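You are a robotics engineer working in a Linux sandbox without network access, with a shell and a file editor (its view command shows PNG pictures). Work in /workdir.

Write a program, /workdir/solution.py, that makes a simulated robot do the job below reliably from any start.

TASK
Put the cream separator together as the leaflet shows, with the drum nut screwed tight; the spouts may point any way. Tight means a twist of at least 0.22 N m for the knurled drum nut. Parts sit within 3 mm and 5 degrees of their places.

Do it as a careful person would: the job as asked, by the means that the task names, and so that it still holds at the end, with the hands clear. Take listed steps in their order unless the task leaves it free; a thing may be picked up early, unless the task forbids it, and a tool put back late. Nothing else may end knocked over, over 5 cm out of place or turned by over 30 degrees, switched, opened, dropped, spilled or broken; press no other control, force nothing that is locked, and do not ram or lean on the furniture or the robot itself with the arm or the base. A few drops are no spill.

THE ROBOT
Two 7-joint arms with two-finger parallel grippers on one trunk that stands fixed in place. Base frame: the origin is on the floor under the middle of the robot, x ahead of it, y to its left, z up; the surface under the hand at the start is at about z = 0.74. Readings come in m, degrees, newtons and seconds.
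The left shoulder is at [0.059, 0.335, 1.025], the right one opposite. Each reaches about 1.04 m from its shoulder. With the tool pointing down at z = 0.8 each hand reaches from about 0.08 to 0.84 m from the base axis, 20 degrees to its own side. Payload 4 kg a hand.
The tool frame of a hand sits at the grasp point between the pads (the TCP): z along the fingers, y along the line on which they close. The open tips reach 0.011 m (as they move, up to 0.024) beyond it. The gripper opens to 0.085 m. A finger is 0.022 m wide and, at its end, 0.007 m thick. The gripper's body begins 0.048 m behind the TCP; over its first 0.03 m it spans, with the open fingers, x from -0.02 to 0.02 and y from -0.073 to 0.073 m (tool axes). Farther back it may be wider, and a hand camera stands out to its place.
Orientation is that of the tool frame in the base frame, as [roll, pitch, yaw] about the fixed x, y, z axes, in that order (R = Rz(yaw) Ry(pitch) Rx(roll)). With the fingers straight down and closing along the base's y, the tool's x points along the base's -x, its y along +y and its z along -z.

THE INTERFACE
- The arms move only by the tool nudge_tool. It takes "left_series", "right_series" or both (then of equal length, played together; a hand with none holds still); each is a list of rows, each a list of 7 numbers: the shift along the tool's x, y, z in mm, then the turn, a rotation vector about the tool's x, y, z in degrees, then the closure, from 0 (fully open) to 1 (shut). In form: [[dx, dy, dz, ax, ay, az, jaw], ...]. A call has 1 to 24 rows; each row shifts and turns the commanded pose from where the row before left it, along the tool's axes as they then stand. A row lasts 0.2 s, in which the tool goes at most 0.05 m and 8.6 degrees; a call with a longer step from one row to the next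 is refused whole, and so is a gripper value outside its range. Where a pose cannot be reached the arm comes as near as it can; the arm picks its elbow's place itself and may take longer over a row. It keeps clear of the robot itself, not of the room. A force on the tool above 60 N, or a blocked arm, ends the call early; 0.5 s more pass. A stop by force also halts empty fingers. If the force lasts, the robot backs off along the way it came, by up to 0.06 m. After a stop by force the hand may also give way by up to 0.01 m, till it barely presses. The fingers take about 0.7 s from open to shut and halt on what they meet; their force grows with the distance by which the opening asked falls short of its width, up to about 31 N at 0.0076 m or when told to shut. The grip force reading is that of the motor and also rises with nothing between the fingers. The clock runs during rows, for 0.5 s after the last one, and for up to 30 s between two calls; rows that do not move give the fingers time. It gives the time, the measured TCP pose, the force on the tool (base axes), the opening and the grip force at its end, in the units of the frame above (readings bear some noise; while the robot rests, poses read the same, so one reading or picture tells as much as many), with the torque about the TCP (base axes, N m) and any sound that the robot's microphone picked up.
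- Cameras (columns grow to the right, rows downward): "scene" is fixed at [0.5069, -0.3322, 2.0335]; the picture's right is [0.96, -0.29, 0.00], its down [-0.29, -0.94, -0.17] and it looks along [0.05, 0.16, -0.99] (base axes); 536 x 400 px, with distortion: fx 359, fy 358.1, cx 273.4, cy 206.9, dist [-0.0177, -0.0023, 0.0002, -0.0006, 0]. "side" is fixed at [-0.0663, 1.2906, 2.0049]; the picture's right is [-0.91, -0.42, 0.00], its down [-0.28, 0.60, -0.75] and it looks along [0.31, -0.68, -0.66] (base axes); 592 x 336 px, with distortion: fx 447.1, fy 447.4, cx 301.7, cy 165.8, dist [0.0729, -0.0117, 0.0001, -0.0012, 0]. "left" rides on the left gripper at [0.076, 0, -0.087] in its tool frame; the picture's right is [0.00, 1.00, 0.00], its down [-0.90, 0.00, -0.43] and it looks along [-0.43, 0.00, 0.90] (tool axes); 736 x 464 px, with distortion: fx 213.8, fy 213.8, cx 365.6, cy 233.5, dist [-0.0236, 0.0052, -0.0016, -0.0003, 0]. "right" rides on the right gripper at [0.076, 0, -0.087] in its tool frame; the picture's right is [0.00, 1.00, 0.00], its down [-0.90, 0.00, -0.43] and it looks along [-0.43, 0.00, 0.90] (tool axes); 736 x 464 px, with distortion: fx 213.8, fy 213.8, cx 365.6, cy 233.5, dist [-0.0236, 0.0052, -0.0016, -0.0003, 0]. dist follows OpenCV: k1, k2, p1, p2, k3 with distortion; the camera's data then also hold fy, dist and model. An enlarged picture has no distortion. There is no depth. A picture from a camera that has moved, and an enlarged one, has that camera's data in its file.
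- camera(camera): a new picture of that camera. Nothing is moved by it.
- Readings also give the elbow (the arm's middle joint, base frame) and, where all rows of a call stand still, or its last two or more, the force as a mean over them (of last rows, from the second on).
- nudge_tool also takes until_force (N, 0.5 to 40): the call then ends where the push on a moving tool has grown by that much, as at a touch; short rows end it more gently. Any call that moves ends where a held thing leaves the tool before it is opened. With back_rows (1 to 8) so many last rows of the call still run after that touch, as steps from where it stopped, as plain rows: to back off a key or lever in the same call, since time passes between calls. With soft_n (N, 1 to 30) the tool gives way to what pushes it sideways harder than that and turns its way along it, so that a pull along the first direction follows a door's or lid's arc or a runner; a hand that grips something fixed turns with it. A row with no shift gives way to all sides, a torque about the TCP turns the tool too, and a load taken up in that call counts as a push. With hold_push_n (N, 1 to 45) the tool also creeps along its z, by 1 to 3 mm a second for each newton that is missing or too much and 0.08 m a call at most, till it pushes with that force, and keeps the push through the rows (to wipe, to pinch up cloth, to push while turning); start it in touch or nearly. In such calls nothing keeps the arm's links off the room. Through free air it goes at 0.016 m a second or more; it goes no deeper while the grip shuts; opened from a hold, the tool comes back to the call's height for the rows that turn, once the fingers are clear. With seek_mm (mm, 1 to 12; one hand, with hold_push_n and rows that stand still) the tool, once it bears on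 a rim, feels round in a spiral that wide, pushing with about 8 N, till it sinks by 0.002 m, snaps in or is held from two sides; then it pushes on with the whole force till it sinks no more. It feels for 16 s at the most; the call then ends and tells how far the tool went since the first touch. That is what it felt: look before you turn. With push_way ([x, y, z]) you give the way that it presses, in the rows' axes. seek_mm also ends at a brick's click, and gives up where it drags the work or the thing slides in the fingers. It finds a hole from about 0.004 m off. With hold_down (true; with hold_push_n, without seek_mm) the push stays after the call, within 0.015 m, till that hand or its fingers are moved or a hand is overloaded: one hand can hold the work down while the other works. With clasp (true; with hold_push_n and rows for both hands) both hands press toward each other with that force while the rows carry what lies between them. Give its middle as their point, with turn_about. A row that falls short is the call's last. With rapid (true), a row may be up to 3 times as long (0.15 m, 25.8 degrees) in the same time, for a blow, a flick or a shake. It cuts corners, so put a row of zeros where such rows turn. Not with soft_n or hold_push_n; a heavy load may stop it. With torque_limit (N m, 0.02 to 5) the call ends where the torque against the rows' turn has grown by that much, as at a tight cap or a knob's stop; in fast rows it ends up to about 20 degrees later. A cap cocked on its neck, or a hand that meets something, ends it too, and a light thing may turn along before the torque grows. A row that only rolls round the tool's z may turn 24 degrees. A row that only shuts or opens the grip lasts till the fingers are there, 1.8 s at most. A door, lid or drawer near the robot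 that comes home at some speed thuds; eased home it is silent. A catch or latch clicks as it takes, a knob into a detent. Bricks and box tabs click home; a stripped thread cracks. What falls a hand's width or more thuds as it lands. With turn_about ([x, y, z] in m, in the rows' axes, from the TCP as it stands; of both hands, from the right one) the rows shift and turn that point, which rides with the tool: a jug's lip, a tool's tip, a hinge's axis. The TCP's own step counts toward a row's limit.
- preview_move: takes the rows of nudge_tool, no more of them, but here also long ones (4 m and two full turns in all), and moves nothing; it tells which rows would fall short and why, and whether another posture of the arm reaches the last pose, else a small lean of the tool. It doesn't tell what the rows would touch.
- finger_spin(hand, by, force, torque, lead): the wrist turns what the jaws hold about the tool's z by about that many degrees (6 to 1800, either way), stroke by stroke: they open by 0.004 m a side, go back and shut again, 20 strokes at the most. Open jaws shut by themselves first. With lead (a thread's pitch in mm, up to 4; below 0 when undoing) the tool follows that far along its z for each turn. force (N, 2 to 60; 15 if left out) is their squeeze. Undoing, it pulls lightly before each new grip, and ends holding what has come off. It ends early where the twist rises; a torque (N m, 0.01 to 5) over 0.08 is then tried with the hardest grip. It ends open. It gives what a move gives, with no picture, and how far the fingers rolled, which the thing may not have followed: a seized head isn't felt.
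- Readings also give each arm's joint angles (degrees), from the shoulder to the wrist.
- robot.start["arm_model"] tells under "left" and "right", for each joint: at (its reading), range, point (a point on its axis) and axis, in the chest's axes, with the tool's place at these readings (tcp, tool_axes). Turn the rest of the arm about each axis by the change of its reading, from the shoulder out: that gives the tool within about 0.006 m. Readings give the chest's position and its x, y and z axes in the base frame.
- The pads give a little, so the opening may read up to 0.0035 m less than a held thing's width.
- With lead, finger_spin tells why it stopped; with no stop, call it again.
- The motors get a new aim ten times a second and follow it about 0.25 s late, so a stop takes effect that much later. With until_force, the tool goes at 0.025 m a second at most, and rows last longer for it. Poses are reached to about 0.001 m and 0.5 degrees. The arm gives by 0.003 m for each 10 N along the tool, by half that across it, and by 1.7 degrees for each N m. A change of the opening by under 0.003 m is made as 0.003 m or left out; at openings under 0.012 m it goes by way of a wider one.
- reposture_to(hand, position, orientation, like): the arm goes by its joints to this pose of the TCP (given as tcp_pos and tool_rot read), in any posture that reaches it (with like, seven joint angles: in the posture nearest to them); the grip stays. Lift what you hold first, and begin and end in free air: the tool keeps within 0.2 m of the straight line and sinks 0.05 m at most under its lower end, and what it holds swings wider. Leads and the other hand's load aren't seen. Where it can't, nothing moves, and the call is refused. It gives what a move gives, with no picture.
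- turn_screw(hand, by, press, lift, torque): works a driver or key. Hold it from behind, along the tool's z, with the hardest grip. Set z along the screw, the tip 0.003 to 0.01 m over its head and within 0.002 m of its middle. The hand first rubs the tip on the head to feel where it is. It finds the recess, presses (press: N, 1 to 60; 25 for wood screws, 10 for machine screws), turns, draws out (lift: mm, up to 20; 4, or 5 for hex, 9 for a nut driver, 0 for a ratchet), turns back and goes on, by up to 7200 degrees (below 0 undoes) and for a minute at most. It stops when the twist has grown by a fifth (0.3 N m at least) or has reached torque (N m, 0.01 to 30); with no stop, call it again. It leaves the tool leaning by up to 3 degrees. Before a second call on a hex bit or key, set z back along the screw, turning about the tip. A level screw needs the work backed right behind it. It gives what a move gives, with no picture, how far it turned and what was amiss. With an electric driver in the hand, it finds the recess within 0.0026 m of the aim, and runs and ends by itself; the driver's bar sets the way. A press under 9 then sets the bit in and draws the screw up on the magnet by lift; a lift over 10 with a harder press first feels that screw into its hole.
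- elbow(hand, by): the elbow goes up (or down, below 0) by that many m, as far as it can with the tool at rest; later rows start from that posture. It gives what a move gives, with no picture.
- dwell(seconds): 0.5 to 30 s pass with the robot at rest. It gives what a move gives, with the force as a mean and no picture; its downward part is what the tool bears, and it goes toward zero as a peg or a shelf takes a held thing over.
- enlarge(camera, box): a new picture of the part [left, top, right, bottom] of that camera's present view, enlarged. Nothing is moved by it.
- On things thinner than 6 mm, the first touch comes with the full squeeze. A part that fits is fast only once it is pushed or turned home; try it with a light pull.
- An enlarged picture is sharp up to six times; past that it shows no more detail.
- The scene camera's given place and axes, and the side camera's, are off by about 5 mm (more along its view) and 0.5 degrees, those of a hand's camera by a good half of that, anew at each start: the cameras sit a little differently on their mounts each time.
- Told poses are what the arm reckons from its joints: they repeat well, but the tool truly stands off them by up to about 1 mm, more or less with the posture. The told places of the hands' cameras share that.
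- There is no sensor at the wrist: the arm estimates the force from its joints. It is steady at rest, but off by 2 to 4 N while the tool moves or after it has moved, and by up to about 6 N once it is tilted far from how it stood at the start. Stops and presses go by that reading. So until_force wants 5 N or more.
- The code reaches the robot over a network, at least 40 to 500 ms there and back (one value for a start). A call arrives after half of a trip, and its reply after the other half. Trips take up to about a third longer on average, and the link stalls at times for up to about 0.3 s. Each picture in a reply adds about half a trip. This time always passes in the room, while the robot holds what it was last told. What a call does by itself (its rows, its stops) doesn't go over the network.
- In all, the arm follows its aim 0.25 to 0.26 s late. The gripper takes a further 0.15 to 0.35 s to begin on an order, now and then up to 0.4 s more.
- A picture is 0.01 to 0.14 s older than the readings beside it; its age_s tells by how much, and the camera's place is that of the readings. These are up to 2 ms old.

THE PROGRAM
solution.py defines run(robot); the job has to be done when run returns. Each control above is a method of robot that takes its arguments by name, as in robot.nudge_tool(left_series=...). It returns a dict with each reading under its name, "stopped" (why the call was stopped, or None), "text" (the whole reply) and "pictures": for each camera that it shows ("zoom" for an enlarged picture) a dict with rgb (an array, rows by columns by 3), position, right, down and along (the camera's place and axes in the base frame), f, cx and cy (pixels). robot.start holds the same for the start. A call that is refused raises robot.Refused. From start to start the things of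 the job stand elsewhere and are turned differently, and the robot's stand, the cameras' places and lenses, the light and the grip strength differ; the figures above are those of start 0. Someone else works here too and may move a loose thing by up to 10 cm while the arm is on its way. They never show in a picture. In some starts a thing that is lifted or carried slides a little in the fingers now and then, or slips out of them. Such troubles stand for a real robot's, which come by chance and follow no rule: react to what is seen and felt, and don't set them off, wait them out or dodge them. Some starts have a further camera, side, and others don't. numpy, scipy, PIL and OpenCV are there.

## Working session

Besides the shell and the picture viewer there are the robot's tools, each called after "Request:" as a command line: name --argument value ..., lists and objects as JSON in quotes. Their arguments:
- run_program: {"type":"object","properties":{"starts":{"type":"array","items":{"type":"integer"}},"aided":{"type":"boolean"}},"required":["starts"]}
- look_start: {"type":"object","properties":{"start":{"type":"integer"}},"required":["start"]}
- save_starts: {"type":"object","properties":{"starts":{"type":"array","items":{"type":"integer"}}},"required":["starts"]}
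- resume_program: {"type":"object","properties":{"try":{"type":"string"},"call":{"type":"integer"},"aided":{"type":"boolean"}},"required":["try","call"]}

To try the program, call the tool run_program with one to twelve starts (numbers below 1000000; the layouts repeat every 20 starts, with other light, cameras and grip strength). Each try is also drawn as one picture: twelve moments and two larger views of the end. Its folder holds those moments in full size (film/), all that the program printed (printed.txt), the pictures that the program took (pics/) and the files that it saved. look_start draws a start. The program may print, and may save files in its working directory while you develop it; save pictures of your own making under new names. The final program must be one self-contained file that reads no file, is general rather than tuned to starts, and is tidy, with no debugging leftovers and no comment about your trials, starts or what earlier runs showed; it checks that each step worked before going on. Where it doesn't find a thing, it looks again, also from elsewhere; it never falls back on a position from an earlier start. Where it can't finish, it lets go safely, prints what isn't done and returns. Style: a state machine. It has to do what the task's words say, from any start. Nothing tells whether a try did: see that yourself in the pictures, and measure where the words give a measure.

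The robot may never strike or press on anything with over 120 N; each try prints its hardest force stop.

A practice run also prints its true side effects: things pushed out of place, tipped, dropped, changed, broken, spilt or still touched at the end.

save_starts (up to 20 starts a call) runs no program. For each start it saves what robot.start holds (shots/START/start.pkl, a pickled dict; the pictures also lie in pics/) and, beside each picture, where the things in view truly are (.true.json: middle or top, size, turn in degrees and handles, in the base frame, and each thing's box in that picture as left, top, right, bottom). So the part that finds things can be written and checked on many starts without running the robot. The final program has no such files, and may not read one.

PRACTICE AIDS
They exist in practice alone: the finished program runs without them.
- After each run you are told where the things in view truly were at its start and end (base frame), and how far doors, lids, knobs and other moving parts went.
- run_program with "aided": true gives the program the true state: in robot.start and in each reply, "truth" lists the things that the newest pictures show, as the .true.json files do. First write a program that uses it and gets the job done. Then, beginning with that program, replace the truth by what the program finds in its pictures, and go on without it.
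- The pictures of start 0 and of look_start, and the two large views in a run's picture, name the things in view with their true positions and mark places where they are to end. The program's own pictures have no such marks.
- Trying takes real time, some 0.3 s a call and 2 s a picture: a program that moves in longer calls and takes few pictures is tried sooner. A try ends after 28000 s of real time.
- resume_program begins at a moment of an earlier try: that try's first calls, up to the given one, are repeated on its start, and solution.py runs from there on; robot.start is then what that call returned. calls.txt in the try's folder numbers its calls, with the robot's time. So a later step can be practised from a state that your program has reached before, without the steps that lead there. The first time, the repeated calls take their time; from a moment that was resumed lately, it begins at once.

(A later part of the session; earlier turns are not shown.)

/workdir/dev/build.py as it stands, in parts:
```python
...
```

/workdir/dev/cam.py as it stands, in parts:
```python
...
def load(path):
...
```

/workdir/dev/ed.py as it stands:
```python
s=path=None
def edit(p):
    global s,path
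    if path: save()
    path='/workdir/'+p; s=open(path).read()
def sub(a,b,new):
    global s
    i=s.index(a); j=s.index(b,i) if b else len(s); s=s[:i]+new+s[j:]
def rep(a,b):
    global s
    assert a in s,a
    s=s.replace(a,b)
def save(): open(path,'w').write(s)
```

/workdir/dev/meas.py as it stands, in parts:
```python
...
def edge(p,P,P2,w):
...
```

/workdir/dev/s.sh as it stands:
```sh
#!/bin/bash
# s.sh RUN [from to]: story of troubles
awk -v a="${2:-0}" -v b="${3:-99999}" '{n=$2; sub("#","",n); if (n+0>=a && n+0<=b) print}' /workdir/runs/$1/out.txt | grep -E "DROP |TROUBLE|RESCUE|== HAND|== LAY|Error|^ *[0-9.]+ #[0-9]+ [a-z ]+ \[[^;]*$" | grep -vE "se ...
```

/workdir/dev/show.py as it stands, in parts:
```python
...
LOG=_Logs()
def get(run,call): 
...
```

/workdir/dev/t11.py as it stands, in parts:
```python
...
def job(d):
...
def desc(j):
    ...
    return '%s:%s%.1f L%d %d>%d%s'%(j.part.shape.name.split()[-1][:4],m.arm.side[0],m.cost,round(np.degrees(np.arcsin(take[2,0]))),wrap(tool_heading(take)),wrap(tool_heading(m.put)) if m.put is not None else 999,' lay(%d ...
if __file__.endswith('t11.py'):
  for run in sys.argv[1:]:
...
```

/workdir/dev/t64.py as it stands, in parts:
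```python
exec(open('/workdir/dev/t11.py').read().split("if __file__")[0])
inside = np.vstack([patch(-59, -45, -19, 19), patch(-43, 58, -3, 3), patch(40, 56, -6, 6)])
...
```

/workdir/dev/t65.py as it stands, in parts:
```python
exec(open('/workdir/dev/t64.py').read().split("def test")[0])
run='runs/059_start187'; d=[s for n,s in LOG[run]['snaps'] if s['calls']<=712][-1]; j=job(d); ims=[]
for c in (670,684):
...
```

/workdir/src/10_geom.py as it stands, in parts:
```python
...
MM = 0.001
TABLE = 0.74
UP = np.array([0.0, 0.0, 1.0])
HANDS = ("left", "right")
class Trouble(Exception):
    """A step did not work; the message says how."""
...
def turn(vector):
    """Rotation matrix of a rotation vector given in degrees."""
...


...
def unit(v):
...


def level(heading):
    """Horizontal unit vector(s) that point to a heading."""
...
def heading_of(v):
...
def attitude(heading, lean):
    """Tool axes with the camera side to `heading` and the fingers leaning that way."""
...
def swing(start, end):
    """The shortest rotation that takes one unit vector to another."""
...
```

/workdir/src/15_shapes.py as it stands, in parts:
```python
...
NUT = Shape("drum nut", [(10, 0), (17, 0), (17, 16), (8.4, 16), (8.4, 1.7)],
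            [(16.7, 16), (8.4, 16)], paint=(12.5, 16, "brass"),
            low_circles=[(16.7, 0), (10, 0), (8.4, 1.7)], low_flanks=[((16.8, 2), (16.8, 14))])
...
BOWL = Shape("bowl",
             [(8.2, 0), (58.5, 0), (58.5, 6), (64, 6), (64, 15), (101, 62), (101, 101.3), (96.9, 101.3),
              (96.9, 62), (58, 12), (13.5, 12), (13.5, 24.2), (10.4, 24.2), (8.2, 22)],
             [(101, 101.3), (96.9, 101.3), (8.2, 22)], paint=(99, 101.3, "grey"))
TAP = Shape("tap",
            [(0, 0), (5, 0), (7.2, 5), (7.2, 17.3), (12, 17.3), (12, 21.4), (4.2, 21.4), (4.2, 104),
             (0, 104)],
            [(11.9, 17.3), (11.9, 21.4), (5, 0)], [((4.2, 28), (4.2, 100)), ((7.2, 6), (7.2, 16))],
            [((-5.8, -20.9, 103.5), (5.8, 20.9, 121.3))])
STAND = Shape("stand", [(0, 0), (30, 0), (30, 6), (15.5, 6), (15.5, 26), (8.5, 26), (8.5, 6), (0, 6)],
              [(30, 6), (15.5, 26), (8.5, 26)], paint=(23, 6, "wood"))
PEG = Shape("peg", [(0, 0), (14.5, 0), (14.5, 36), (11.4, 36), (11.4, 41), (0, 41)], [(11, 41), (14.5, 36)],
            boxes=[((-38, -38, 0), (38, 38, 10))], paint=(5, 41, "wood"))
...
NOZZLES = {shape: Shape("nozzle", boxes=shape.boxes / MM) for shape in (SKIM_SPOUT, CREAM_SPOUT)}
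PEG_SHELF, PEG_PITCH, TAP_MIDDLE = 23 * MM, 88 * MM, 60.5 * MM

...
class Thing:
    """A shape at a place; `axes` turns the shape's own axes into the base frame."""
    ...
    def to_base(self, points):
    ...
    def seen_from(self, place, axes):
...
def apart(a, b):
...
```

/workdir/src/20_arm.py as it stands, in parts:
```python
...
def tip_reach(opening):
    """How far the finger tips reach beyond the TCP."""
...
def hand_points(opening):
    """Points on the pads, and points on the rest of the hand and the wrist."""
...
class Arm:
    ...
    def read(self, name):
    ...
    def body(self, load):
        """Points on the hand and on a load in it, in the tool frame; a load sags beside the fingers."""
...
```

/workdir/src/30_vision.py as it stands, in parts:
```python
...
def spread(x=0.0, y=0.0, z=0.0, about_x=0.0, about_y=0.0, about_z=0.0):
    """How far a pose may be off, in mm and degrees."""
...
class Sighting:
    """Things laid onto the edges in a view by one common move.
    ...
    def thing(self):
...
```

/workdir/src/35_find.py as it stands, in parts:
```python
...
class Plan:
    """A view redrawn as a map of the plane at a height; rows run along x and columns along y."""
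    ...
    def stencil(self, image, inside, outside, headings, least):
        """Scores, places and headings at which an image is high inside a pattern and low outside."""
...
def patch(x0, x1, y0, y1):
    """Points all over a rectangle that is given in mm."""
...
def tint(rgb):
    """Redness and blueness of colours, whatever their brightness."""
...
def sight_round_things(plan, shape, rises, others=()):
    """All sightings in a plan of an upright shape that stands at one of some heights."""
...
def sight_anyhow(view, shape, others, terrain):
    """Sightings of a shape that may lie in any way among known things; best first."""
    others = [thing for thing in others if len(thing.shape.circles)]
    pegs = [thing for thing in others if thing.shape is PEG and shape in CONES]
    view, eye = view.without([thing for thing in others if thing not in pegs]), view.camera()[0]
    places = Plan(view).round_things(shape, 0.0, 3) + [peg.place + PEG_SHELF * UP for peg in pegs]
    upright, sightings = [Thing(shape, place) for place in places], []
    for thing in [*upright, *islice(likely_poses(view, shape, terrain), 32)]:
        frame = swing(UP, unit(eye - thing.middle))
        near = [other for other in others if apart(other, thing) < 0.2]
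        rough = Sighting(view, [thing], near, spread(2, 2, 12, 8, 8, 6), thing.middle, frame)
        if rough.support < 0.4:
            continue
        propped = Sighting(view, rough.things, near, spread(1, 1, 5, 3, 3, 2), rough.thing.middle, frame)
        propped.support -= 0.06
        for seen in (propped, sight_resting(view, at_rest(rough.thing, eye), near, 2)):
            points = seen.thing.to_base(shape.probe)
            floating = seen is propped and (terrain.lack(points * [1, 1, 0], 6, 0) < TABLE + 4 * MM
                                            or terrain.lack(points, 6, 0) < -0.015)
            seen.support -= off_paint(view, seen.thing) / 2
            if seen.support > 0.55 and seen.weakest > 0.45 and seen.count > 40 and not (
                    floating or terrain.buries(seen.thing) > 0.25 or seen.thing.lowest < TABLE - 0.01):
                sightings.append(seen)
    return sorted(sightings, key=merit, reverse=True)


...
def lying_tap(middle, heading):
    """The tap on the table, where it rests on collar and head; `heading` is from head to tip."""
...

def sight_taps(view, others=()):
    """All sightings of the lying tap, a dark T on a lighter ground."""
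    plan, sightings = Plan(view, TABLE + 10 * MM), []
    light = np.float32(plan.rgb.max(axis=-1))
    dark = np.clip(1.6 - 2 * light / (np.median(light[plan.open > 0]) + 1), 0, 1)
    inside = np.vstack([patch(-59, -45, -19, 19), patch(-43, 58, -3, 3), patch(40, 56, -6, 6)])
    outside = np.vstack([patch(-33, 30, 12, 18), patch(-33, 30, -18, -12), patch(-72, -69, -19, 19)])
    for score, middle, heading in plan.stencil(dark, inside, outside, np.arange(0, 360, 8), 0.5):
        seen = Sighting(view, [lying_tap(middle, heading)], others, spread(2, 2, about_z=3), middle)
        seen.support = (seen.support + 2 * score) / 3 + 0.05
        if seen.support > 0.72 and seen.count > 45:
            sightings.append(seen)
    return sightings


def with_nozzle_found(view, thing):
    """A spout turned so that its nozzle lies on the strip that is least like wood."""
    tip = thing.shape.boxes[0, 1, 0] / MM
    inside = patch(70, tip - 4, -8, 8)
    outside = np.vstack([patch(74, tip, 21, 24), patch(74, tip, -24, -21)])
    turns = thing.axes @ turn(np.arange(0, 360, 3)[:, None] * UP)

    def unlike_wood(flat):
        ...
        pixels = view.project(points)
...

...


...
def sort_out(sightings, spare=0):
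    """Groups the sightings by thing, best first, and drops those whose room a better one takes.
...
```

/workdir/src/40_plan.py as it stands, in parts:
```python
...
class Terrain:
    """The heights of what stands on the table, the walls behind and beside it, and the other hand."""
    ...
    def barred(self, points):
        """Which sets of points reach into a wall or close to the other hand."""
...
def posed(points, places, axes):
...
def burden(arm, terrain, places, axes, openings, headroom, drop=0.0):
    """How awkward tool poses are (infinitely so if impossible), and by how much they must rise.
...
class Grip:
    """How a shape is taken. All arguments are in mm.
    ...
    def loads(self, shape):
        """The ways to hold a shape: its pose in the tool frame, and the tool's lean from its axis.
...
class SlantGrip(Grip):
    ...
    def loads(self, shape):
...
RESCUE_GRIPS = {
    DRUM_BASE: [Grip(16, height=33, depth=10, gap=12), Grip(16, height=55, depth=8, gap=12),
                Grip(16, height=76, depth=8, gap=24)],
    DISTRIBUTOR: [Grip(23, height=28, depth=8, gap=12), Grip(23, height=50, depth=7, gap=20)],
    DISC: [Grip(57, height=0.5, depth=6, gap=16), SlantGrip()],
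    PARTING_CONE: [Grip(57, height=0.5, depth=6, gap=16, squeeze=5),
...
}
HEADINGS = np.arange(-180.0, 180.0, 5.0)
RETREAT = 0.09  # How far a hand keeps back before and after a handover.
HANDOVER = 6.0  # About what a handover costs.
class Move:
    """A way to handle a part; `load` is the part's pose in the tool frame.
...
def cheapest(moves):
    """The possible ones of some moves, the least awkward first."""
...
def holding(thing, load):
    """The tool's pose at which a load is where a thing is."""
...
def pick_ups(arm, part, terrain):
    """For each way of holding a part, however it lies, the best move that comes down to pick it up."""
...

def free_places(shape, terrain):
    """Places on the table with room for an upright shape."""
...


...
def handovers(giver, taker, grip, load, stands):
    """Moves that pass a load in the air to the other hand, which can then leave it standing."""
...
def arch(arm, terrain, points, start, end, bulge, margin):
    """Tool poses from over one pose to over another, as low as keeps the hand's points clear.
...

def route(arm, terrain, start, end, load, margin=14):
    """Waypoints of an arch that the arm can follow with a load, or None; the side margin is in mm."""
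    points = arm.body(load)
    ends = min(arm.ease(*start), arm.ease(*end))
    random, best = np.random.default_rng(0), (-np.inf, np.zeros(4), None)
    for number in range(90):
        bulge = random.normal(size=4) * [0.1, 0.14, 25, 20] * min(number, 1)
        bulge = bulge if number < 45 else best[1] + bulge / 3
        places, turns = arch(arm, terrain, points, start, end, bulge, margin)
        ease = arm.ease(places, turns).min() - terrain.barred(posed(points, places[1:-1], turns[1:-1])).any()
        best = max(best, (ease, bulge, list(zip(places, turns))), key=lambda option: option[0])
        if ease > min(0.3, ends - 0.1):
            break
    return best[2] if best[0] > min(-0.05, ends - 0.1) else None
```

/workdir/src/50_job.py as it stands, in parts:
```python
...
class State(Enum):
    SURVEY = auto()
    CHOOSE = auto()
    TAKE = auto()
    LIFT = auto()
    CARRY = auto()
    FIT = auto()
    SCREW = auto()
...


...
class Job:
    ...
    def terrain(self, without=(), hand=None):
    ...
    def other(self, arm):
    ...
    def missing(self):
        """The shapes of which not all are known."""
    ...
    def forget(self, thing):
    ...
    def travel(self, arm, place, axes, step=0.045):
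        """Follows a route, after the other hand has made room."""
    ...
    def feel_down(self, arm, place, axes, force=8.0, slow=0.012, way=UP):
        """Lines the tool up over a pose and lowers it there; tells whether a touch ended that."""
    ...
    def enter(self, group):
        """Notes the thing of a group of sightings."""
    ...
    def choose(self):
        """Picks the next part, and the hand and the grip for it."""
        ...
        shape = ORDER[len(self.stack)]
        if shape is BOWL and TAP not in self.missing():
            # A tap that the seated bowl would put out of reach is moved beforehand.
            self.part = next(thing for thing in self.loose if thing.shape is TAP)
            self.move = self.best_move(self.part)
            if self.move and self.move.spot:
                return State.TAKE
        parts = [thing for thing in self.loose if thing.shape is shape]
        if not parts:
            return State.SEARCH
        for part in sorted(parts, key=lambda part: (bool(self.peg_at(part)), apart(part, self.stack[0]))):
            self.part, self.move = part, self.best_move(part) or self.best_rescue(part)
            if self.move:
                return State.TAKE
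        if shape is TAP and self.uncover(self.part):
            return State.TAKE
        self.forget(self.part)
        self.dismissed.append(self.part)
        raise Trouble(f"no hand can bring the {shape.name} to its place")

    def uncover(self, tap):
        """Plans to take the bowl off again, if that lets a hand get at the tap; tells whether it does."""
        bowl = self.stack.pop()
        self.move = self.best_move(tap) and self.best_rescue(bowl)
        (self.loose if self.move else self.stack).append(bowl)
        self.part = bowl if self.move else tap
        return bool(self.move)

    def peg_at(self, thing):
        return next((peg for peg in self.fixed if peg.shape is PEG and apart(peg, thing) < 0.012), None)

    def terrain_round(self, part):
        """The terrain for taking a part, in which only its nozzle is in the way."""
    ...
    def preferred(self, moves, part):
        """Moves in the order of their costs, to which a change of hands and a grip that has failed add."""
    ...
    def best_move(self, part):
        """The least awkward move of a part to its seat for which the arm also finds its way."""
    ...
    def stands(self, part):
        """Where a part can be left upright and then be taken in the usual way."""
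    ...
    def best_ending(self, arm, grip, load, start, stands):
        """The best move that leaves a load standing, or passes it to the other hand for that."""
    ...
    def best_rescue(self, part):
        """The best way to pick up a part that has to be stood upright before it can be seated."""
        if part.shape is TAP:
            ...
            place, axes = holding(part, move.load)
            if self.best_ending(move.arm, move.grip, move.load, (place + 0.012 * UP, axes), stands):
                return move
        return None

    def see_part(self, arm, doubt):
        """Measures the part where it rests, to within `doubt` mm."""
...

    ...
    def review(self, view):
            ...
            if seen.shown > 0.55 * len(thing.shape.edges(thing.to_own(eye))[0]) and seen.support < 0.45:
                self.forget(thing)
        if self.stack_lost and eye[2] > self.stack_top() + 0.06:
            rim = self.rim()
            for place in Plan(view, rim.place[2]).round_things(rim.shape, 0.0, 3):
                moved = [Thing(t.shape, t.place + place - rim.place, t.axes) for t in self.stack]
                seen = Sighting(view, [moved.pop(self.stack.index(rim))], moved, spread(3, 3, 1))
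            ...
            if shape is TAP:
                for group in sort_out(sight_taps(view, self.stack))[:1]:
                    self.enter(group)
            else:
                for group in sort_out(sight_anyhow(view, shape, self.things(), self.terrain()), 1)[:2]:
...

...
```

View /workdir/dev/o.png

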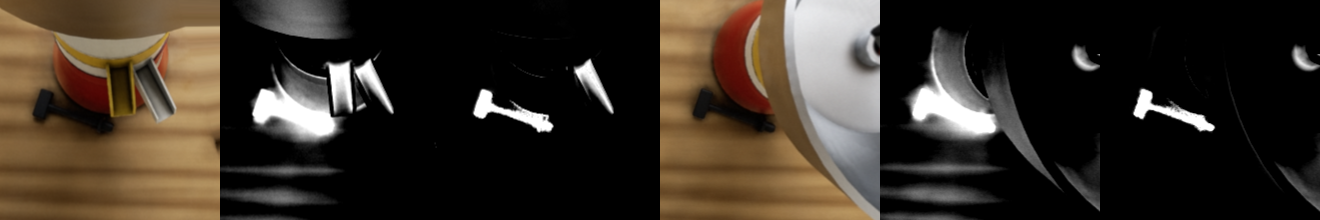

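```bash
cd /workdir && cat > /tmp/e1.py <<'E'
exec(open('/workdir/dev/ed.py').read())
edit('src/35_find.py')
sub('def sight_taps(','def with_nozzle_found','''def sight_taps(view, others=()):
    """All sightings of the lying tap: a T that is darker than its ground, or in a shadow less warm."""
    plan, sightings = Plan(view, TABLE + 10 * MM), []
    light = np.float32(plan.rgb.max(axis=-1))
    dark = np.clip(1.6 - 2 * light / (np.median(light[plan.open > 0]) + 1), 0, 1)
    cool = np.clip((tint(plan.rgb) - view.arm.wood) @ [-2.5, 2.5], 0, 1)
    inside = np.vstack([patch(-59, -45, -19, 19), patch(-43, 58, -3, 3), patch(40, 56, -6, 6)])
    outside = np.vstack([patch(-33, 30, 12, 18), patch(-33, 30, -18, -12), patch(-72, -69, -19, 19)])
    for image in (dark, dark * cool):
        for score, middle, heading in plan.stencil(image, inside, outside, np.arange(0, 360, 8), 0.5):
            seen = Sighting(view, [lying_tap(middle, heading)], others, spread(2, 2, about_z=3), middle)
            seen.support = (seen.support + 2 * score) / 3 + 0.05
            if seen.support > 0.72 and seen.count > 45:
                sightings.append(seen)
    return sightings


''')
edit('src/40_plan.py')
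rep('''HEADINGS = np.arange(-180.0, 180.0, 5.0)
''','''FINGERTIPS = Grip(0, height=0, depth=0, gap=0)
HEADINGS = np.arange(-180.0, 180.0, 5.0)
''')
rep('''def free_places(shape, terrain):''','''def pushes(arm, part, terrains):
    """Moves in which the fingertips push a part over the table to where it lies in the open.

    The first terrain has the part in it, the second one has not.
    """
    points, openings = part.to_base(part.shape.probe), (FINGERTIPS.opening,) * 2
    axes = np.concatenate([attitude(HEADINGS[::3], lean) for lean in (0, 20, 40)])
    for way, length in product(level(HEADINGS[::3]), (0.045, 0.08)):
        shifts = np.linspace(0, length, 4)[:, None] * way
        lack, end = terrains[1].lack(points + shifts[:, None], 0, 0), part.middle + shifts[-1]
        if (lack.max() > max(lack[0], 2 * MM) or terrains[1].lack(points + shifts[-1], 12, 0) > 2 * MM
                or not min(0.38, part.middle[0]) < end[0] < max(0.76, part.middle[0])):
            continue
        along, aside = ((points - part.middle) @ [way[:2], [-way[1], way[0]]] @ np.eye(2)).T
        tips = part.middle + (along[abs(aside) < 0.016].min() - 0.02) * way
        places = np.array([*tips[:2], TABLE + 4 * MM]) - tip_reach(0.0) * axes[..., 2]
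        cost, rise = burden(arm, terrains[0], places, axes, openings, 0.06, 5 * MM)
        places += rise[:, None] * UP
        for shift in shifts[1:]:
            free = np.isfinite(cost)
            cost[free] += burden(arm, terrains[1], places[free] + shift, axes[free], openings, 0.03)[0] / 3
        cost += 2 * (1 + axes[:, 2, 2]) + 10 * length + (terrains[1].lack(points + shifts[-1], 30, 0) > 2 * MM)
        yield Move(cost.min(), arm, FINGERTIPS, part.seen_from(places[cost.argmin()], axes[cost.argmin()]),
                   spot=Thing(part.shape, part.place + shifts[-1], part.axes))


def free_places(shape, terrain):''')
rep('''        along, aside = ((points - part.middle) @ [way[:2], [-way[1], way[0]]] @ np.eye(2)).T
''','''        along, aside = [way, np.cross(UP, way)] @ (points - part.middle).T
''')
sub('def route(','','''def route(arm, terrain, start, end, load, margin=14):
    """Waypoints of an arch that the arm can follow with a load, or None; the side margin is in mm.

    An arch is preferred that does not take the load out toward the table's front edge.
    """
    points = arm.body(load)
    ends = min(arm.ease(*start), arm.ease(*end))
    random, best, least = np.random.default_rng(0), (-np.inf, np.zeros(4), None), min(-0.05, ends - 0.1)
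    for number in range(90):
        bulge = random.normal(size=4) * [0.1, 0.14, 25, 20] * min(number, 1)
        bulge = bulge if number < 45 else best[1] + bulge / 3
        places, turns = arch(arm, terrain, points, start, end, bulge, margin)
        ease = arm.ease(places, turns).min() - terrain.barred(posed(points, places[1:-1], turns[1:-1])).any()
        if load and ease > least:
            ahead = posed(load.middle[None], places, turns)[:, 0, 0]
            ease = least + (ease - least) / (1 + 100 * max(min(ahead[0], ahead[-1], 0.4) - 0.01 - ahead.min(), 0))
        best = max(best, (ease, bulge, list(zip(places, turns))), key=lambda option: option[0])
        if ease > min(0.3, ends - 0.1):
            break
    return best[2] if best[0] > least else None
''')
save()
E
grep -n "def attitude" -A8 src/10_geom.py; grep -n "FIELD\b" src/*.py | head -3; python3 - <<'E'
import pickle,glob,numpy as np
xs=[]
for r in sorted(glob.glob('/workdir/runs/05[036]_*')):
    d=[s for n,s in pickle.load(open(r+'/log.pkl','rb'))['snaps'] if n=='CHOOSE'][0]
    xs.append((min(p[1][0] for p in d['loose']), min(p[1][0] for p in d['fixed']), d['walls'][0]))
xs=np.array(xs); print(xs.min(0),xs.max(0))
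E
```

```text
58:def attitude(heading, lean):
59-    """Tool axes with the camera side to `heading` and the fingers leaning that way."""
60-    heading, lean = np.broadcast_arrays(np.asarray(heading, float), np.radians(lean))
61-    out, lean = level(heading), lean[..., None]
62-    x = out * np.cos(lean) + UP * np.sin(lean)
63-    z = out * np.sin(lean) - UP * np.cos(lean)
64-    return np.stack([x, np.cross(z, x), z], axis=-1)
65-
66-
src/35_find.py:1:FIELD = np.array([[0.15, -0.85], [1.15, 0.65]])
src/35_find.py:17:        self.corner = np.maximum(ends.min(axis=0), FIELD[0] - 0.1)
src/35_find.py:18:        size = np.maximum((np.minimum(ends.max(axis=0), FIELD[1] + 0.1) - self.corner) / self.CELL, 9)
[0.25789783 0.27244842 0.88524831] [0.44431616 0.51296086 1.07764228]
```

```bash
cd /workdir && python3 /tmp/e1.py && cat > /tmp/e2.py <<'E'
exec(open('/workdir/dev/ed.py').read())
edit('src/40_plan.py')
rep('''            ahead = posed(load.middle[None], places, turns)[:, 0, 0]
            ease = least + (ease - least) / (1 + 100 * max(min(ahead[0], ahead[-1], 0.4) - 0.01 - ahead.min(), 0))
''','''            ahead = (places + turns @ load.middle)[:, 0]
            stray = max(min(ahead[0], ahead[-1], 0.4) - 0.015 - ahead.min(), 0)
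            ease = least + (ease - least) / (1 + 100 * stray)
''')
rep('''        cost += 2 * (1 + axes[:, 2, 2]) + 10 * length + (terrains[1].lack(points + shifts[-1], 30, 0) > 2 * MM)
''','''        cramped = terrains[1].lack(points + shifts[-1], 30, 0) > 2 * MM
        cost += 2 * (1 + axes[:, 2, 2]) + 10 * length + cramped
''')
edit('src/50_job.py')
rep('''    TAKE = auto()
''','''    TAKE = auto()
    PUSH = auto()
''')
sub('''        if shape is BOWL and TAP not in self.missing():''','''    def peg_at''','''        if shape is BOWL and TAP not in self.missing():
            # A tap that the seated bowl would put out of reach is moved beforehand.
            self.part = next(thing for thing in self.loose if thing.shape is TAP)
            self.move = self.best_move(self.part) or self.best_push(self.part)
            if self.move and self.move.spot:
                return State.PUSH if self.move.grip is FINGERTIPS else State.TAKE
        parts = [thing for thing in self.loose if thing.shape is shape]
        if not parts:
            return State.SEARCH
        for part in sorted(parts, key=lambda part: (bool(self.peg_at(part)), apart(part, self.stack[0]))):
            self.part, self.move = part, self.best_move(part) or self.best_rescue(part) or self.best_push(part)
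            if self.move:
                return State.PUSH if self.move.grip is FINGERTIPS else State.TAKE
        if shape is TAP and self.uncover(self.part):
            return State.TAKE
        self.forget(self.part)
        self.dismissed.append(self.part)
        raise Trouble(f"no hand can bring the {shape.name} to its place")

    def uncover(self, tap):
        """Plans to take the bowl off again, if that lets a hand get at the tap; tells whether it does."""
        bowl = self.stack.pop()
        self.move = (self.best_move(tap) or self.best_push(tap)) and self.best_rescue(bowl)
        (self.loose if self.move else self.stack).append(bowl)
        self.part = bowl if self.move else tap
        return bool(self.move)

''')
rep('''    def see_part(self, arm, doubt):''','''    def best_push(self, part):
        """The best way to get a fallen part out of a corner in which no hand can grip it."""
        if part.lowest > TABLE + 4 * MM:
            return None
        terrains = self.terrain(), self.terrain([part])
        for move in self.preferred([move for arm in self.arms for move in pushes(arm, part, terrains)], part)[:8]:
            if route(move.arm, terrains[0], (move.arm.place, move.arm.axes), holding(part, move.load), None):
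                return move
        return None

    def push(self):
        """Pushes the part over the table into the open, where it has to be found anew."""
        arm, part = self.move.arm, self.part
        arm.opening = FINGERTIPS.opening
        place, axes = holding(part, self.move.load)
        self.travel(arm, place + 0.03 * UP, axes)
        self.tried.append((arm, axes))
        self.forget(part)
        if not self.feel_down(arm, place, axes):
            arm.move(holding(self.move.spot, self.move.load), step=0.005, until_force=8.0)
        self.setbacks += 1
        self.rise(arm, 0.035)
        return State.SEARCH

    def see_part(self, arm, doubt):''')
rep('''                self.forget(thing)
        if self.stack_lost and''','''                self.forget(thing)
        for stand in [thing for thing in self.fixed if thing.shape is STAND]:
            for seen in sight_round_things(Plan(view), STAND, [0.0]):
                stand.place[:2] = seen.thing.place[:2]
        if self.stack_lost and''')
save()
E
python3 /tmp/e2.py && python3 dev/build.py && cat dev/env.py | head -20 && cat > dev/t66.py <<'E'
exec(open('/workdir/dev/t11.py').read().split("if __file__")[0])
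run='runs/059_start187'; d=[s for n,s in LOG[run]['snaps'] if s['calls']<=712][-1]; j=job(d)
for c in (663,670,672,682,684):
    L,v=get(run,c); v.arm.wood=d['arms'][HANDS.index(L['side'])][1]
    S=sight_taps(v,j.stack); print(c,[(np.round(s.thing.middle*1e3),'%.2f'%s.support,s.count) for s in S])
    if S: tap=S[0].thing
j.loose=[tap]; t=time.time(); print(j.choose(),j.part.shape.name,time.time()-t)
for run,c in (('180',324),('181',420)):
    d=[s for n,s in LOG['runs/059_start'+run]['snaps'] if n=='CHOOSE' and s['calls']==c][0]; j=job(d); t=time.time()
    try: st=j.choose(); print(run,st,desc(j),j.part.middle,time.time()-t)
    except Trouble as e: print(run,e,j.part.middle,j.part.tilt,j.stack[0].place)
E
python3 dev/t66.py
```

```text
2489 lines
import sys,pickle,glob,time,os
sys.path.insert(0,'/workdir/dev')
from mont import mont
for f in sorted(glob.glob('/workdir/src/[0-8]*.py')): exec(compile(open(f).read(),f,'exec'))
np.set_printoptions(precision=4,suppress=True,linewidth=200)
class FakeArm:
    def __init__(s,side,mount=None): s.side=side; s.mount=np.zeros(6) if mount is None else mount
def paint(view,things,others=(),im=None,col=(0,255,0),sc=1):
    if im is None: im=cv2.resize(view.rgb[:,:,::-1],None,fx=sc,fy=sc,interpolation=cv2.INTER_CUBIC).copy()
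    things=[t for t in things if len(t.shape.circles)]
    if things:
        s,e=view.edges(things,others)
        if len(s):
            for u in view.project(s): cv2.circle(im,(int(((u[0]+.5)*sc-.5)*16),int(((u[1]+.5)*sc-.5)*16)),12,col,-1,cv2.LINE_AA,4)
    return im
663 [(array([ 595., -258.,  750.]), '0.78', 78)]
670 []
672 [(array([ 594., -257.,  750.]), '0.80', 53)]
682 []
684 [(array([ 596., -258.,  750.]), '0.80', 57)]
State.TAKE bowl 2.317314863204956
180 no hand can bring the drum nut to its place [ 0.6095 -0.2224  0.7509] 92.5975590070557 [ 0.5816 -0.1254  0.74  ]
181 no hand can bring the drum nut to its place [ 0.4901 -0.0786  0.8576] 61.0128749326532 [ 0.5303 -0.0496  0.74  ]
```

```bash
cd /workdir && cat > dev/t67.py <<'E'
exec(open('/workdir/dev/t11.py').read().split("if __file__")[0])
d=[s for n,s in LOG['runs/059_start180']['snaps'] if n=='CHOOSE' and s['calls']==324][0]; j=job(d)
part=[t for t in j.loose if t.shape is NUT][0]; T=j.terrain(),j.terrain([part]); print(part.lowest,[(t.shape.name,np.round(t.place[:2]*1e3)) for t in j.loose])
points=part.to_base(part.shape.probe)
for h in HEADINGS[::3]:
    way=level(h); s=np.linspace(0,0.045,4)[:,None]*way
    print(h,np.round(T[1].lack(points+s[:,None],0,0)*1e3),round(T[1].lack(points+s[-1],12,0)*1e3),end=' | ')
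print([(round(m.cost,1)) for a in j.arms for m in pushes(a,part,T)])
# wedge
d=[s for n,s in LOG['runs/059_start181']['snaps'] if n=='CHOOSE' and s['calls']==420][0]; j=job(d)
part=[t for t in j.loose if t.shape is NUT][0]; T=j.terrain_round(part); arm=j.arms[1]
for grip in RESCUE_GRIPS[NUT][:2]:
  for load,lean in grip.loads(NUT):
    axes = part.axes @ turn(HEADINGS[:, None] * UP) @ load.axes.T; places=part.place - axes @ load.place
    ok=(abs(axes[:,2,1])<0.22)&(axes[:,2,2]<-0.4)
    if ok.any():
        pads=T.lack(posed(hand_points(grip.opening)[0],places[ok],axes[ok]),2,1); body=T.lack(posed(hand_points(grip.opening)[1],places[ok],axes[ok]),4,3)
        k=np.maximum(pads,body).argmin(); print(round(grip.opening*1e3),lean,'pads %.0f body %.0f'%(pads[k]*1e3,body[k]*1e3),end=' | ')
E
python3 dev/t67.py
```

```text
0.7335174570158924 [('skim spout', array([ 420., -512.])), ('float chamber', array([ 614., -483.])), ('bowl', array([ 880., -487.])), ('float', array([731., -51.])), ('tap', array([804., 131.])), ('cream spout', array([ 633., -342.])), ('drum nut', array([ 604., -216.]))]
-180.0 [ 7. 24. 30. 27.] 68 | -165.0 [7. 8. 6. 6.] 30 | -150.0 [7. 6. 6. 6.] 6 | -135.0 [7. 6. 6. 6.] 6 | -120.0 [7. 6. 6. 6.] 6 | -105.0 [7. 6. 6. 6.] 38 | -90.0 [ 7.  6.  6. 17.] 38 | -75.0 [ 7.  6.  6. 30.] 38 | -60.0 [ 7.  6.  6. 24.] 38 | -45.0 [7. 6. 6. 6.] 35 | -30.0 [7. 6. 6. 6.] 6 | -15.0 [7. 6. 6. 6.] 6 | 0.0 [7. 6. 6. 6.] 6 | 15.0 [7. 6. 6. 6.] 6 | 30.0 [ 7. 14.  6.  6.] 46 | 45.0 [ 7. 29. 36. 43.] 80 | 60.0 [ 7. 37. 64. 80.] 118 | 75.0 [  7.  48. 106. 118.] 118 | 90.0 [  7.  54. 118. 118.] 145 | 105.0 [  7.  58. 118. 118.] 149 | 120.0 [  7.  56. 118. 118.] 148 | 135.0 [  7.  51. 115. 118.] 138 | 150.0 [  7.  46. 105. 115.] 118 | 165.0 [ 7. 35. 56. 68.] 115 | []
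52 -120 pads 6 body -83 | 52 -105 pads 5 body -38 | 52 -90 pads 3 body -41 | 52 -75 pads 0 body -37 | 52 -60 pads -3 body -16 | 52 -45 pads -1 body -1 | 52 -30 pads 16 body 21 | 52 -15 pads 20 body 35 | 52 0 pads 29 body 49 | 52 15 pads 20 body 35 | 52 30 pads 16 body 21 | 52 45 pads -1 body -1 | 52 60 pads -3 body -16 | 52 75 pads 0 body -37 | 52 90 pads 3 body -41 | 52 105 pads 5 body -38 | 52 120 pads 6 body -85 | 42 -120 pads 6 body -78 | 42 -105 pads 6 body -37 | 42 -90 pads 4 body -33 | 42 -75 pads 1 body -36 | 42 -60 pads -1 body -8 | 42 -45 pads 9 body 6 | 42 -30 pads 18 body 26 | 42 -15 pads 25 body 38 | 42 0 pads 46 body 50 | 42 15 pads 25 body 38 | 42 30 pads 18 body 26 | 42 45 pads 9 body 6 | 42 60 pads -1 body -8 | 42 75 pads 1 body -36 | 42 90 pads 4 body -33 | 42 105 pads 6 body -37 | 42 120 pads 6 body -78 | 
```

```bash
cd /workdir && cat > dev/t67.py <<'E'
exec(open('/workdir/dev/t11.py').read().split("if __file__")[0])
d=[s for n,s in LOG['runs/059_start181']['snaps'] if n=='CHOOSE' and s['calls']==420][0]; j=job(d)
part=[t for t in j.loose if t.shape is NUT][0]; j.part=part; T=j.terrain_round(part); st=j.stands(part)
for arm in j.arms:
    for m in pick_ups(arm,part,T):
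        place, axes = holding(part, m.load); lean=np.degrees(np.arccos(-m.load.axes[2,2]))
        e=j.best_ending(m.arm,m.grip,m.load,(place+0.012*UP,axes),st)
        print(arm.side,'cost %.1f w%.0f h%.0f lean %.0f'%(m.cost,m.grip.opening*1e3,m.grip.height*1e3,lean),'direct %.1f'%st.move(arm,m.grip,m.load).cost,'handovers',len(cheapest(handovers(arm,j.other(arm),m.grip,m.load,st))),e and e.cost)
# all leans: is there an ending?
arm=j.arms[1]
for g in RESCUE_GRIPS[NUT][:1]:
    for load,lean in g.loads(NUT): print(lean,'%.1f'%st.move(arm,g,load).cost,len(cheapest(handovers(arm,j.other(arm),g,load,st))),end=' | ')
E
python3 dev/t67.py
```

```text
left cost 1.0 w52 h8 lean 75 direct inf handovers 0 None
left cost 1.9 w52 h8 lean 60 direct inf handovers 0 None
left cost 2.4 w52 h8 lean 45 direct inf handovers 0 None
left cost 1.8 w52 h8 lean 45 direct inf handovers 0 None
left cost 1.7 w52 h8 lean 60 direct inf handovers 0 None
left cost 1.1 w52 h8 lean 75 direct inf handovers 0 None
left cost 1.9 w42 h8 lean 60 direct inf handovers 0 None
left cost 1.7 w42 h8 lean 60 direct inf handovers 0 None
right cost 1.5 w52 h8 lean 45 direct inf handovers 0 None
right cost 1.3 w52 h8 lean 60 direct inf handovers 0 None
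right cost 0.6 w52 h8 lean 75 direct inf handovers 0 None
right cost 1.3 w42 h8 lean 60 direct inf handovers 0 None
-165 inf 288 | -150 inf 248 | -135 inf 188 | -120 inf 88 | -105 inf 48 | -90 inf 20 | -75 inf 12 | -60 inf 0 | -45 inf 0 | -30 2.1 0 | -15 0.2 0 | 0 0.2 0 | 15 0.4 0 | 30 2.8 0 | 45 inf 0 | 60 inf 0 | 75 inf 12 | 90 inf 20 | 105 inf 48 | 120 inf 88 | 135 inf 188 | 150 inf 248 | 165 inf 288 | 180 inf 292 | 
```

```bash
cd /workdir && cat > /tmp/e3.py <<'E'
exec(open('/workdir/dev/ed.py').read())
edit('src/35_find.py')
rep("seen.thing.lowest < TABLE - 0.01):","seen.thing.lowest < TABLE - 4 * MM):")
rep('''def sight_taps(''','''def raised_onto(tap, terrain):
    """A lying tap whose collar and head rest on a board, as far as the terrain has one under them."""
    ends = tap.to_base(np.array([[19], [112]]) * MM * UP)
    raised = ends + BOARD * (terrain.lack(ends[:, None] * [1, 1, 0], 6, 0) > TABLE + MM)[:, None] * UP
    rotation = swing(unit(ends[1] - ends[0]), unit(raised[1] - raised[0]))
    return Thing(TAP, raised[0] + rotation @ (tap.place - ends[0]), rotation @ tap.axes)


def sight_taps(''')
edit('src/15_shapes.py')
rep("PEG_SHELF, PEG_PITCH, TAP_MIDDLE = 23 * MM, 88 * MM, 60.5 * MM","BOARD, PEG_SHELF, PEG_PITCH, TAP_MIDDLE = 10 * MM, 23 * MM, 88 * MM, 60.5 * MM")
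edit('src/50_job.py')
rep('''                for group in sort_out(sight_taps(view, self.stack))[:1]:
                    self.enter(group)
''','''                board = Terrain([thing for thing in self.fixed if thing.shape is PEG], self.walls)
                for group in sort_out(sight_taps(view, self.stack))[:1]:
                    self.loose.append(raised_onto(group[0].thing, board))
''')
rep('''        """The best way to pick up a part that has to be stood upright before it can be seated."""''',
'''        """The best way to pick up a part that has to be stood upright, or else laid elsewhere, first."""''')
rep('''(place + 0.012 * UP, axes), stands):
                return move
        return None
''','''(place + 0.012 * UP, axes), stands):
                return move
        return next(iter(moves), None)
''')
rep('''        for move in self.preferred([move for arm in self.arms for move in pushes(arm, part, terrains)], part)[:8]:
''','''        moves = [move for arm in self.arms for move in pushes(arm, part, terrains)]
        for move in self.preferred(moves, part)[:8]:
''')
edit('src/40_plan.py')
rep('''    points, openings = part.to_base(part.shape.probe), (FINGERTIPS.opening,) * 2
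''','''    points = part.to_base(part.shape.probe) + (TABLE - part.lowest) * UP
    openings = (FINGERTIPS.opening,) * 2
''')
save()
E
python3 /tmp/e3.py; grep -n "def swing" -A6 src/10_geom.py; python3 dev/t66.py 2>&1 | tail -3; cat dev/hooks.py | grep -n "grip\b\|GRIPS" | cut -c1-220; for n in 177 178 180 181 184 187; do grep -A3 "DROP" runs/059_start$n/out.txt | tail -4 | grep -E "==" | head -2 | tr '\n' ' '; grep -A12 DROP runs/059_start$n/out.txt | grep "== SEARCH" | tail -1; done
```

```text
71:def swing(start, end):
72-    """The shortest rotation that takes one unit vector to another."""
73-    axis = np.cross(start, end)
74-    return turn(unit(axis) * np.degrees(np.arctan2(np.linalg.norm(axis), start @ end)))
75-
76-
77-def corner(a, b, opposite):
State.TAKE bowl 2.294109582901001
180 State.PUSH nut:r5.3 L0 -75>999 lay(652,-210) [ 0.6095 -0.2224  0.7509] 1.0030512809753418
181 State.TAKE nut:r7.0 L14 37>999 [ 0.4901 -0.0786  0.8576] 3.4830524921417236
51:                move=j.move and (j.arms.index(j.move.arm), _pack(j.move.load), j.move.put, j.move.spot and _pack(j.move.spot), j.move.grip.__dict__, j.move.onward and (_pack(j.move.onward.load), j.move.onward.grip.__d
61:            extra = "%s at %s tilt %.0f %s cost %.2f lean %.0f take %.0f w%.0f h%.0f " % (self.part.shape.name, self.part.place * 1000, self.part.tilt, m.arm.side, m.cost, np.degrees(np.arcsin(m.take[2, 0])), wrap(too
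92:            j.move = Move(0, j.arms[m[0]], g if m[2] is None else GRIPS[_SH[m[1][0]]], _unpack(m[1]), m[2], m[3] and _unpack(m[3]))
 996.5 #455 == RECOVER 13   999.8 #458 == SEARCH 13 
 935.4 #436 == RECOVER 13   906.0 #424 == SEARCH 13 
 598.2 #310 == RECOVER 13   600.6 #313 == SEARCH 13 
 718.9 #329 == RECOVER 13   722.4 #332 == SEARCH 13 
1434.7 #624 == RECOVER 19  1438.2 #627 == SEARCH 19 
1465.7 #662 == RECOVER 19  1469.0 #665 == SEARCH 19 
```

```bash
cd /workdir && sed -n 44,110p dev/hooks.py | cut -c1-260; grep -E "== (SEARCH|CHECK|RECOVER)" runs/059_start178/out.txt | awk '$2>="#436"' | head -5
```

```text
    if _J.get("state") in ("SURVEY", "SEARCH") or "fingers" in [t.shape.name for t in things] or _J.get("quiet"): return
    view.log["seen"].append(dict(state=_J.get("state"), before=[_pack(t) for t in things], after=[_pack(t) for t in self.things], others=[_pack(t) for t in others if t.shape.name in _SH], support=self.support, doubt=doubt, pivot=pivot, frame=frame))
    note("   see", things[-1].shape.name, len(things), "sup %.2f n %d" % (self.support, self.count), self.total * [1e3, 1e3, 1e3, 1, 1, 1])
Sighting.__init__ = _init2
def _snap(j):
    return dict(stack=[_pack(t) for t in j.stack], loose=[_pack(t) for t in j.loose], fixed=[_pack(t) for t in j.fixed], walls=j.walls, calls=_J.get("calls", 0),
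                arms=[(a.mount, a.wood, a.opening, a.load and _pack(a.load)) for a in j.arms], part=j.part and _pack(j.part), part_index=j.loose.index(j.part) if j.part in j.loose else None,
                move=j.move and (j.arms.index(j.move.arm), _pack(j.move.load), j.move.put, j.move.spot and _pack(j.move.spot), j.move.grip.__dict__, j.move.onward and (_pack(j.move.onward.load), j.move.onward.grip.__dict__)), lost=(j.lost_at, j.stack_lost, j.s
                start={k: j.robot.start[k] for k in ("arm_model", "chest position")}, lens=[{k: a.lens[k] for k in ("f", "cx", "cy")} for a in j.arms])
_SNAPS = []
def _wrap(name):
    f = getattr(Job, name.lower())
    def g(self):
        _J["state"] = name; _SNAPS.append((name, _snap(self)))
        extra = ""
        if name == "TAKE":
            m = self.move; m.take = holding(self.part, m.load)[1]
            extra = "%s at %s tilt %.0f %s cost %.2f lean %.0f take %.0f w%.0f h%.0f " % (self.part.shape.name, self.part.place * 1000, self.part.tilt, m.arm.side, m.cost, np.degrees(np.arcsin(m.take[2, 0])), wrap(tool_heading(m.take)), m.grip.width * 1e3, m.g
        if name in ("LAY", "HAND_OVER"):
            m = self.move; extra = "%s cost %.1f spot %s tool z %s" % (m.arm.side, m.cost, m.spot.place * 1000, holding(m.spot, m.load)[1][:, 2])
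        note("==", name, len(self.stack), extra)
        if name == "RECOVER":
            note("TROUBLE", self.setbacks, self.trouble); _J.setdefault("troubles", []).append("#%d %s" % (_J["calls"], self.trouble.replace("arm did not get where it was sent: stopped in", "")[:70]))
        if STOP and STOP(self, name): return State.END
        t = time.process_time(); out = f(self)
        if name in ("SURVEY", "SEARCH"):
            note("missing", [s.name for s in self.missing()], "cpu %.1f" % (time.process_time() - t))
            note("; ".join("%s %s%s" % (t.shape.name, np.round(t.place * 1000).astype(int), " t%.0f" % t.tilt if t.tilt > 0.1 else "") for t in (self.things() if name == "SURVEY" else self.loose[-1:]) if t.shape is not PEG))
        elif time.process_time() - t > 4: note("cpu %.0f" % (time.process_time() - t))
        return out
    setattr(Job, name.lower(), g)
STOP = None; RESUME = None
#EXTRA
for _s in State:
    if _s is not State.END: _wrap(_s.name)
def run(robot):
    state = State.SURVEY
    if RESUME:
        name, d = pickle.loads(base64.b64decode(RESUME)); state = State[name]; _J["calls"] = d["calls"]
        start = dict(robot.start); start.update(d["start"])
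        if "left_tcp_pos" not in start: start.update(robot.dwell(seconds=0.5)); _J["calls"] += 1
        start["pictures"] = {h: dict(l, rgb=np.zeros((464, 736, 3), np.uint8)) for h, l in zip(HANDS, d["lens"])}
        spy = _Spy(robot); spy.start = start; j = Job(spy)
        j.stack, j.loose, j.fixed = ([_unpack(p) for p in d[k]] for k in ("stack", "loose", "fixed")); j.walls = d["walls"]
        for a, (m, w, o, l) in zip(j.arms, d["arms"]): a.mount, a.wood, a.opening, a.load = m, w, o, l and _unpack(l)
        j.part = j.loose[d["part_index"]] if d["part_index"] is not None else d["part"] and _unpack(d["part"])
        if d["move"] and len(d["move"]) > 4:
            m = d["move"]; g = Grip(1, 1, 1, 1); g.__dict__.update(m[4])
            j.move = Move(0, j.arms[m[0]], g if m[2] is None else GRIPS[_SH[m[1][0]]], _unpack(m[1]), m[2], m[3] and _unpack(m[3]))
            if len(m) > 5 and m[5]:
                g = Grip(1, 1, 1, 1); g.__dict__.update(m[5][1]); j.move.onward = Move(0, j.arms[1 - m[0]], g, _unpack(m[5][0]))
        if "lost" in d: j.lost_at, j.stack_lost, j.setbacks = d["lost"]
        elif name == "SEARCH": j.lost_at = np.array([*j.move.arm.place[:2], TABLE])
        pegs = [t for t in j.fixed if t.shape is PEG]; j.fixed = [t for t in j.fixed if t not in pegs] + drying_board(pegs)
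    else:
        j = Job(_Spy(robot))
    _J["job"] = j
    try: j.run(state)
    except Exception: note(traceback.format_exc()); _print("CRASH")
    pickle.dump(dict(views=_LOG, snaps=_SNAPS), open("log.pkl", "wb"))
    _print("stack", len(j.stack), _J.get("troubles", ""))
 121.8 #45 == CHECK 1 
 155.2 #61 == CHECK 2 
 189.0 #77 == CHECK 3 
 218.8 #92 == CHECK 4 
 935.4 #436 == RECOVER 13 
```

```bash
cd /workdir && python3 dev/build.py resume=runs/059_start180:313 'stop=len(j.stack)>=14'
```

```text
resume in SEARCH 13
2502 lines
```

Request:
resume_program --try "059_start180" --call 313

```text
start 180: the program ran to its end; ended at 1969 s after 443 calls; force stops 0; side effects: none; picture: runs/060_start180/film.png
truly, at the start (base frame, m): separator motor base middle [0.581, -0.126, 0.796], turned -93.0 degrees; drum base middle [0.384, 0.034, 0.787], turned -67.0 degrees; brass distributor middle [0.514, 0.075, 0.768], turned 81.0 degrees; cone disc middle [0.375, 0.357, 0.771], turned -76.0 degrees; cone disc middle [0.396, 0.271, 0.771], turned -76.0 degrees; cone disc middle [0.417, 0.186, 0.771], turned -76.0 degrees; cone disc middle [0.461, 0.378, 0.771], turned -76.0 degrees; cone disc middle [0.481, 0.292, 0.771], turned -76.0 degrees; cone disc middle [0.502, 0.207, 0.771], turned -76.0 degrees; cone disc middle [0.546, 0.399, 0.771], turned -76.0 degrees; cone disc middle [0.567, 0.313, 0.771], turned -76.0 degrees; blue parting cone middle [0.588, 0.228, 0.776], turned -76.0 degrees; drum hood middle [0.37, -0.082, 0.774], turned -92.0 degrees; white skim spout middle [0.407, -0.544, 0.756], turned -18.0 degrees; yellow cream spout middle [0.643, -0.301, 0.756], turned 93.0 degrees; float chamber middle [0.613, -0.483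, 0.774], turned -90.0 degrees
truly, at the end (base frame, m): separator motor base middle [0.581, -0.126, 0.796], turned -93.0 degrees; drum base middle [0.581, -0.126, 0.875], turned -90.0 degrees; brass distributor middle [0.58, -0.125, 0.869], turned 81.0 degrees; cone disc middle [0.581, -0.126, 0.879], turned -89.0 degrees; cone disc middle [0.58, -0.125, 0.864], turned -87.0 degrees; cone disc middle [0.581, -0.125, 0.856], turned -75.0 degrees; cone disc middle [0.58, -0.126, 0.871], turned -37.0 degrees; cone disc middle [0.581, -0.125, 0.86], turned -38.0 degrees; cone disc middle [0.58, -0.125, 0.852], turned -73.0 degrees; cone disc middle [0.58, -0.125, 0.875], turned -81.0 degrees; cone disc middle [0.58, -0.126, 0.867], turned -75.0 degrees; blue parting cone middle [0.581, -0.125, 0.888], turned -83.0 degrees; drum hood middle [0.58, -0.125, 0.875], turned -90.0 degrees; white skim spout middle [0.407, -0.544, 0.756], turned -18.0 degrees; yellow cream spout middle [0.654, -0.339, 0.756], turned 98.0 degrees; float chamber middle [0.613, -0.483, 0.774], turned -90.0 degrees
Not put together: drum nut, skim spout, cream spout, float chamber, float, bowl, tap. Last trouble: no hand can bring the drum nut to its place.
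stack 13 ['#332 no hand can bring the drum nut to its place', '#338 no hand can bring the drum nut to its place', '#421 the right arm did not get where it was sent: it fell short', '#512 the right arm did not get where it was sent: it fell short', '#561 the grip on the drum nut reads 0.0000 m', '#565 the drum nut is not where it was', '#573 the drum nut is not where it was', '#580 no hand can bring the drum nut to its place', '#663 the right arm did not get where it was sent: it fell short', '#743 the drum nut is not to be found']
```

```bash
cd /workdir && bash dev/s.sh 060_start180 | head -14; grep "== PUSH" runs/060_start180/out.txt | head -3; cat > dev/t68.py <<'E'
exec(open('/workdir/dev/t11.py').read().split("if __file__")[0])
d=[s for n,s in LOG['runs/060_start180']['snaps'] if n=='CHOOSE' and s['calls']==332][0]; j=job(d)
part=[t for t in j.loose if t.shape is NUT][0]; print(part.middle,part.lowest,part.tilt,[(t.shape.name,np.round(t.place[:2]*1e3),round(heading_of(t.axes[:,0]))) for t in j.loose])
T=j.terrain(),j.terrain([part]); print([(round(m.cost,1)) for a in j.arms for m in pushes(a,part,T)])
E
python3 dev/t68.py
```

```text
#324 drum nut [615 -230 757] t90
#332 drum nut [663 -191 757] t90
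#332 TROUBLE 3 no hand can bring the drum nut to its place
#338 drum nut [648 -185 757] t90
#338 TROUBLE 4 no hand can bring the drum nut to its place
#421 TROUBLE 5 the right arm did not get where it was sent: it fell short
#512 TROUBLE 6 the right arm did not get where it was sent: it fell short
#553 drum nut [716 -324 783] t90
#553 == TAKE 13 drum nut at [715 -324 783] tilt 90 right cost 6 lean -2 take 8 w16 h8 RESCUE
#561 TROUBLE 7 the grip on the drum nut reads 0 m
#563 == TAKE 13 drum nut at [727 -320 772] tilt 84 right cost 7 lean -20 take 98 w34 h8 RESCUE
#565 TROUBLE 8 the drum nut is not where it was
#571 drum nut [716 -324 785] t89
#571 == TAKE 13 drum nut at [715 -324 784] tilt 89 right cost 6 lean 1 take -82 w34 h8 RESCUE
 635.9 #324 == PUSH 13 
[ 0.6558 -0.1881  0.7569] 0.7399323813447984 89.99999999999999 [('skim spout', array([ 420., -512.]), -108), ('float chamber', array([ 614., -483.]), 0), ('bowl', array([ 880., -487.]), 0), ('float', array([731., -51.]), 0), ('tap', array([804., 131.]), 126), ('cream spout', array([ 633., -342.]), 9), ('drum nut', array([ 663., -191.]), -113)]
[np.float64(inf), np.float64(inf), np.float64(inf), np.float64(inf), np.float64(inf), np.float64(inf), np.float64(inf), np.float64(inf), np.float64(inf), np.float64(inf), np.float64(inf), np.float64(inf), np.float64(inf), np.float64(inf), np.float64(inf), np.float64(inf), np.float64(inf), np.float64(inf), np.float64(inf), np.float64(inf), np.float64(inf), np.float64(inf), np.float64(inf), np.float64(inf), np.float64(inf), np.float64(inf), np.float64(inf), np.float64(inf), np.float64(inf), np.float64(inf), np.float64(inf), np.float64(inf), np.float64(inf), np.float64(inf), np.float64(inf), np.float64(inf), np.float64(inf), np.float64(inf), np.float64(inf), np.float64(inf), np.float64(inf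), np.float64(inf)]
```

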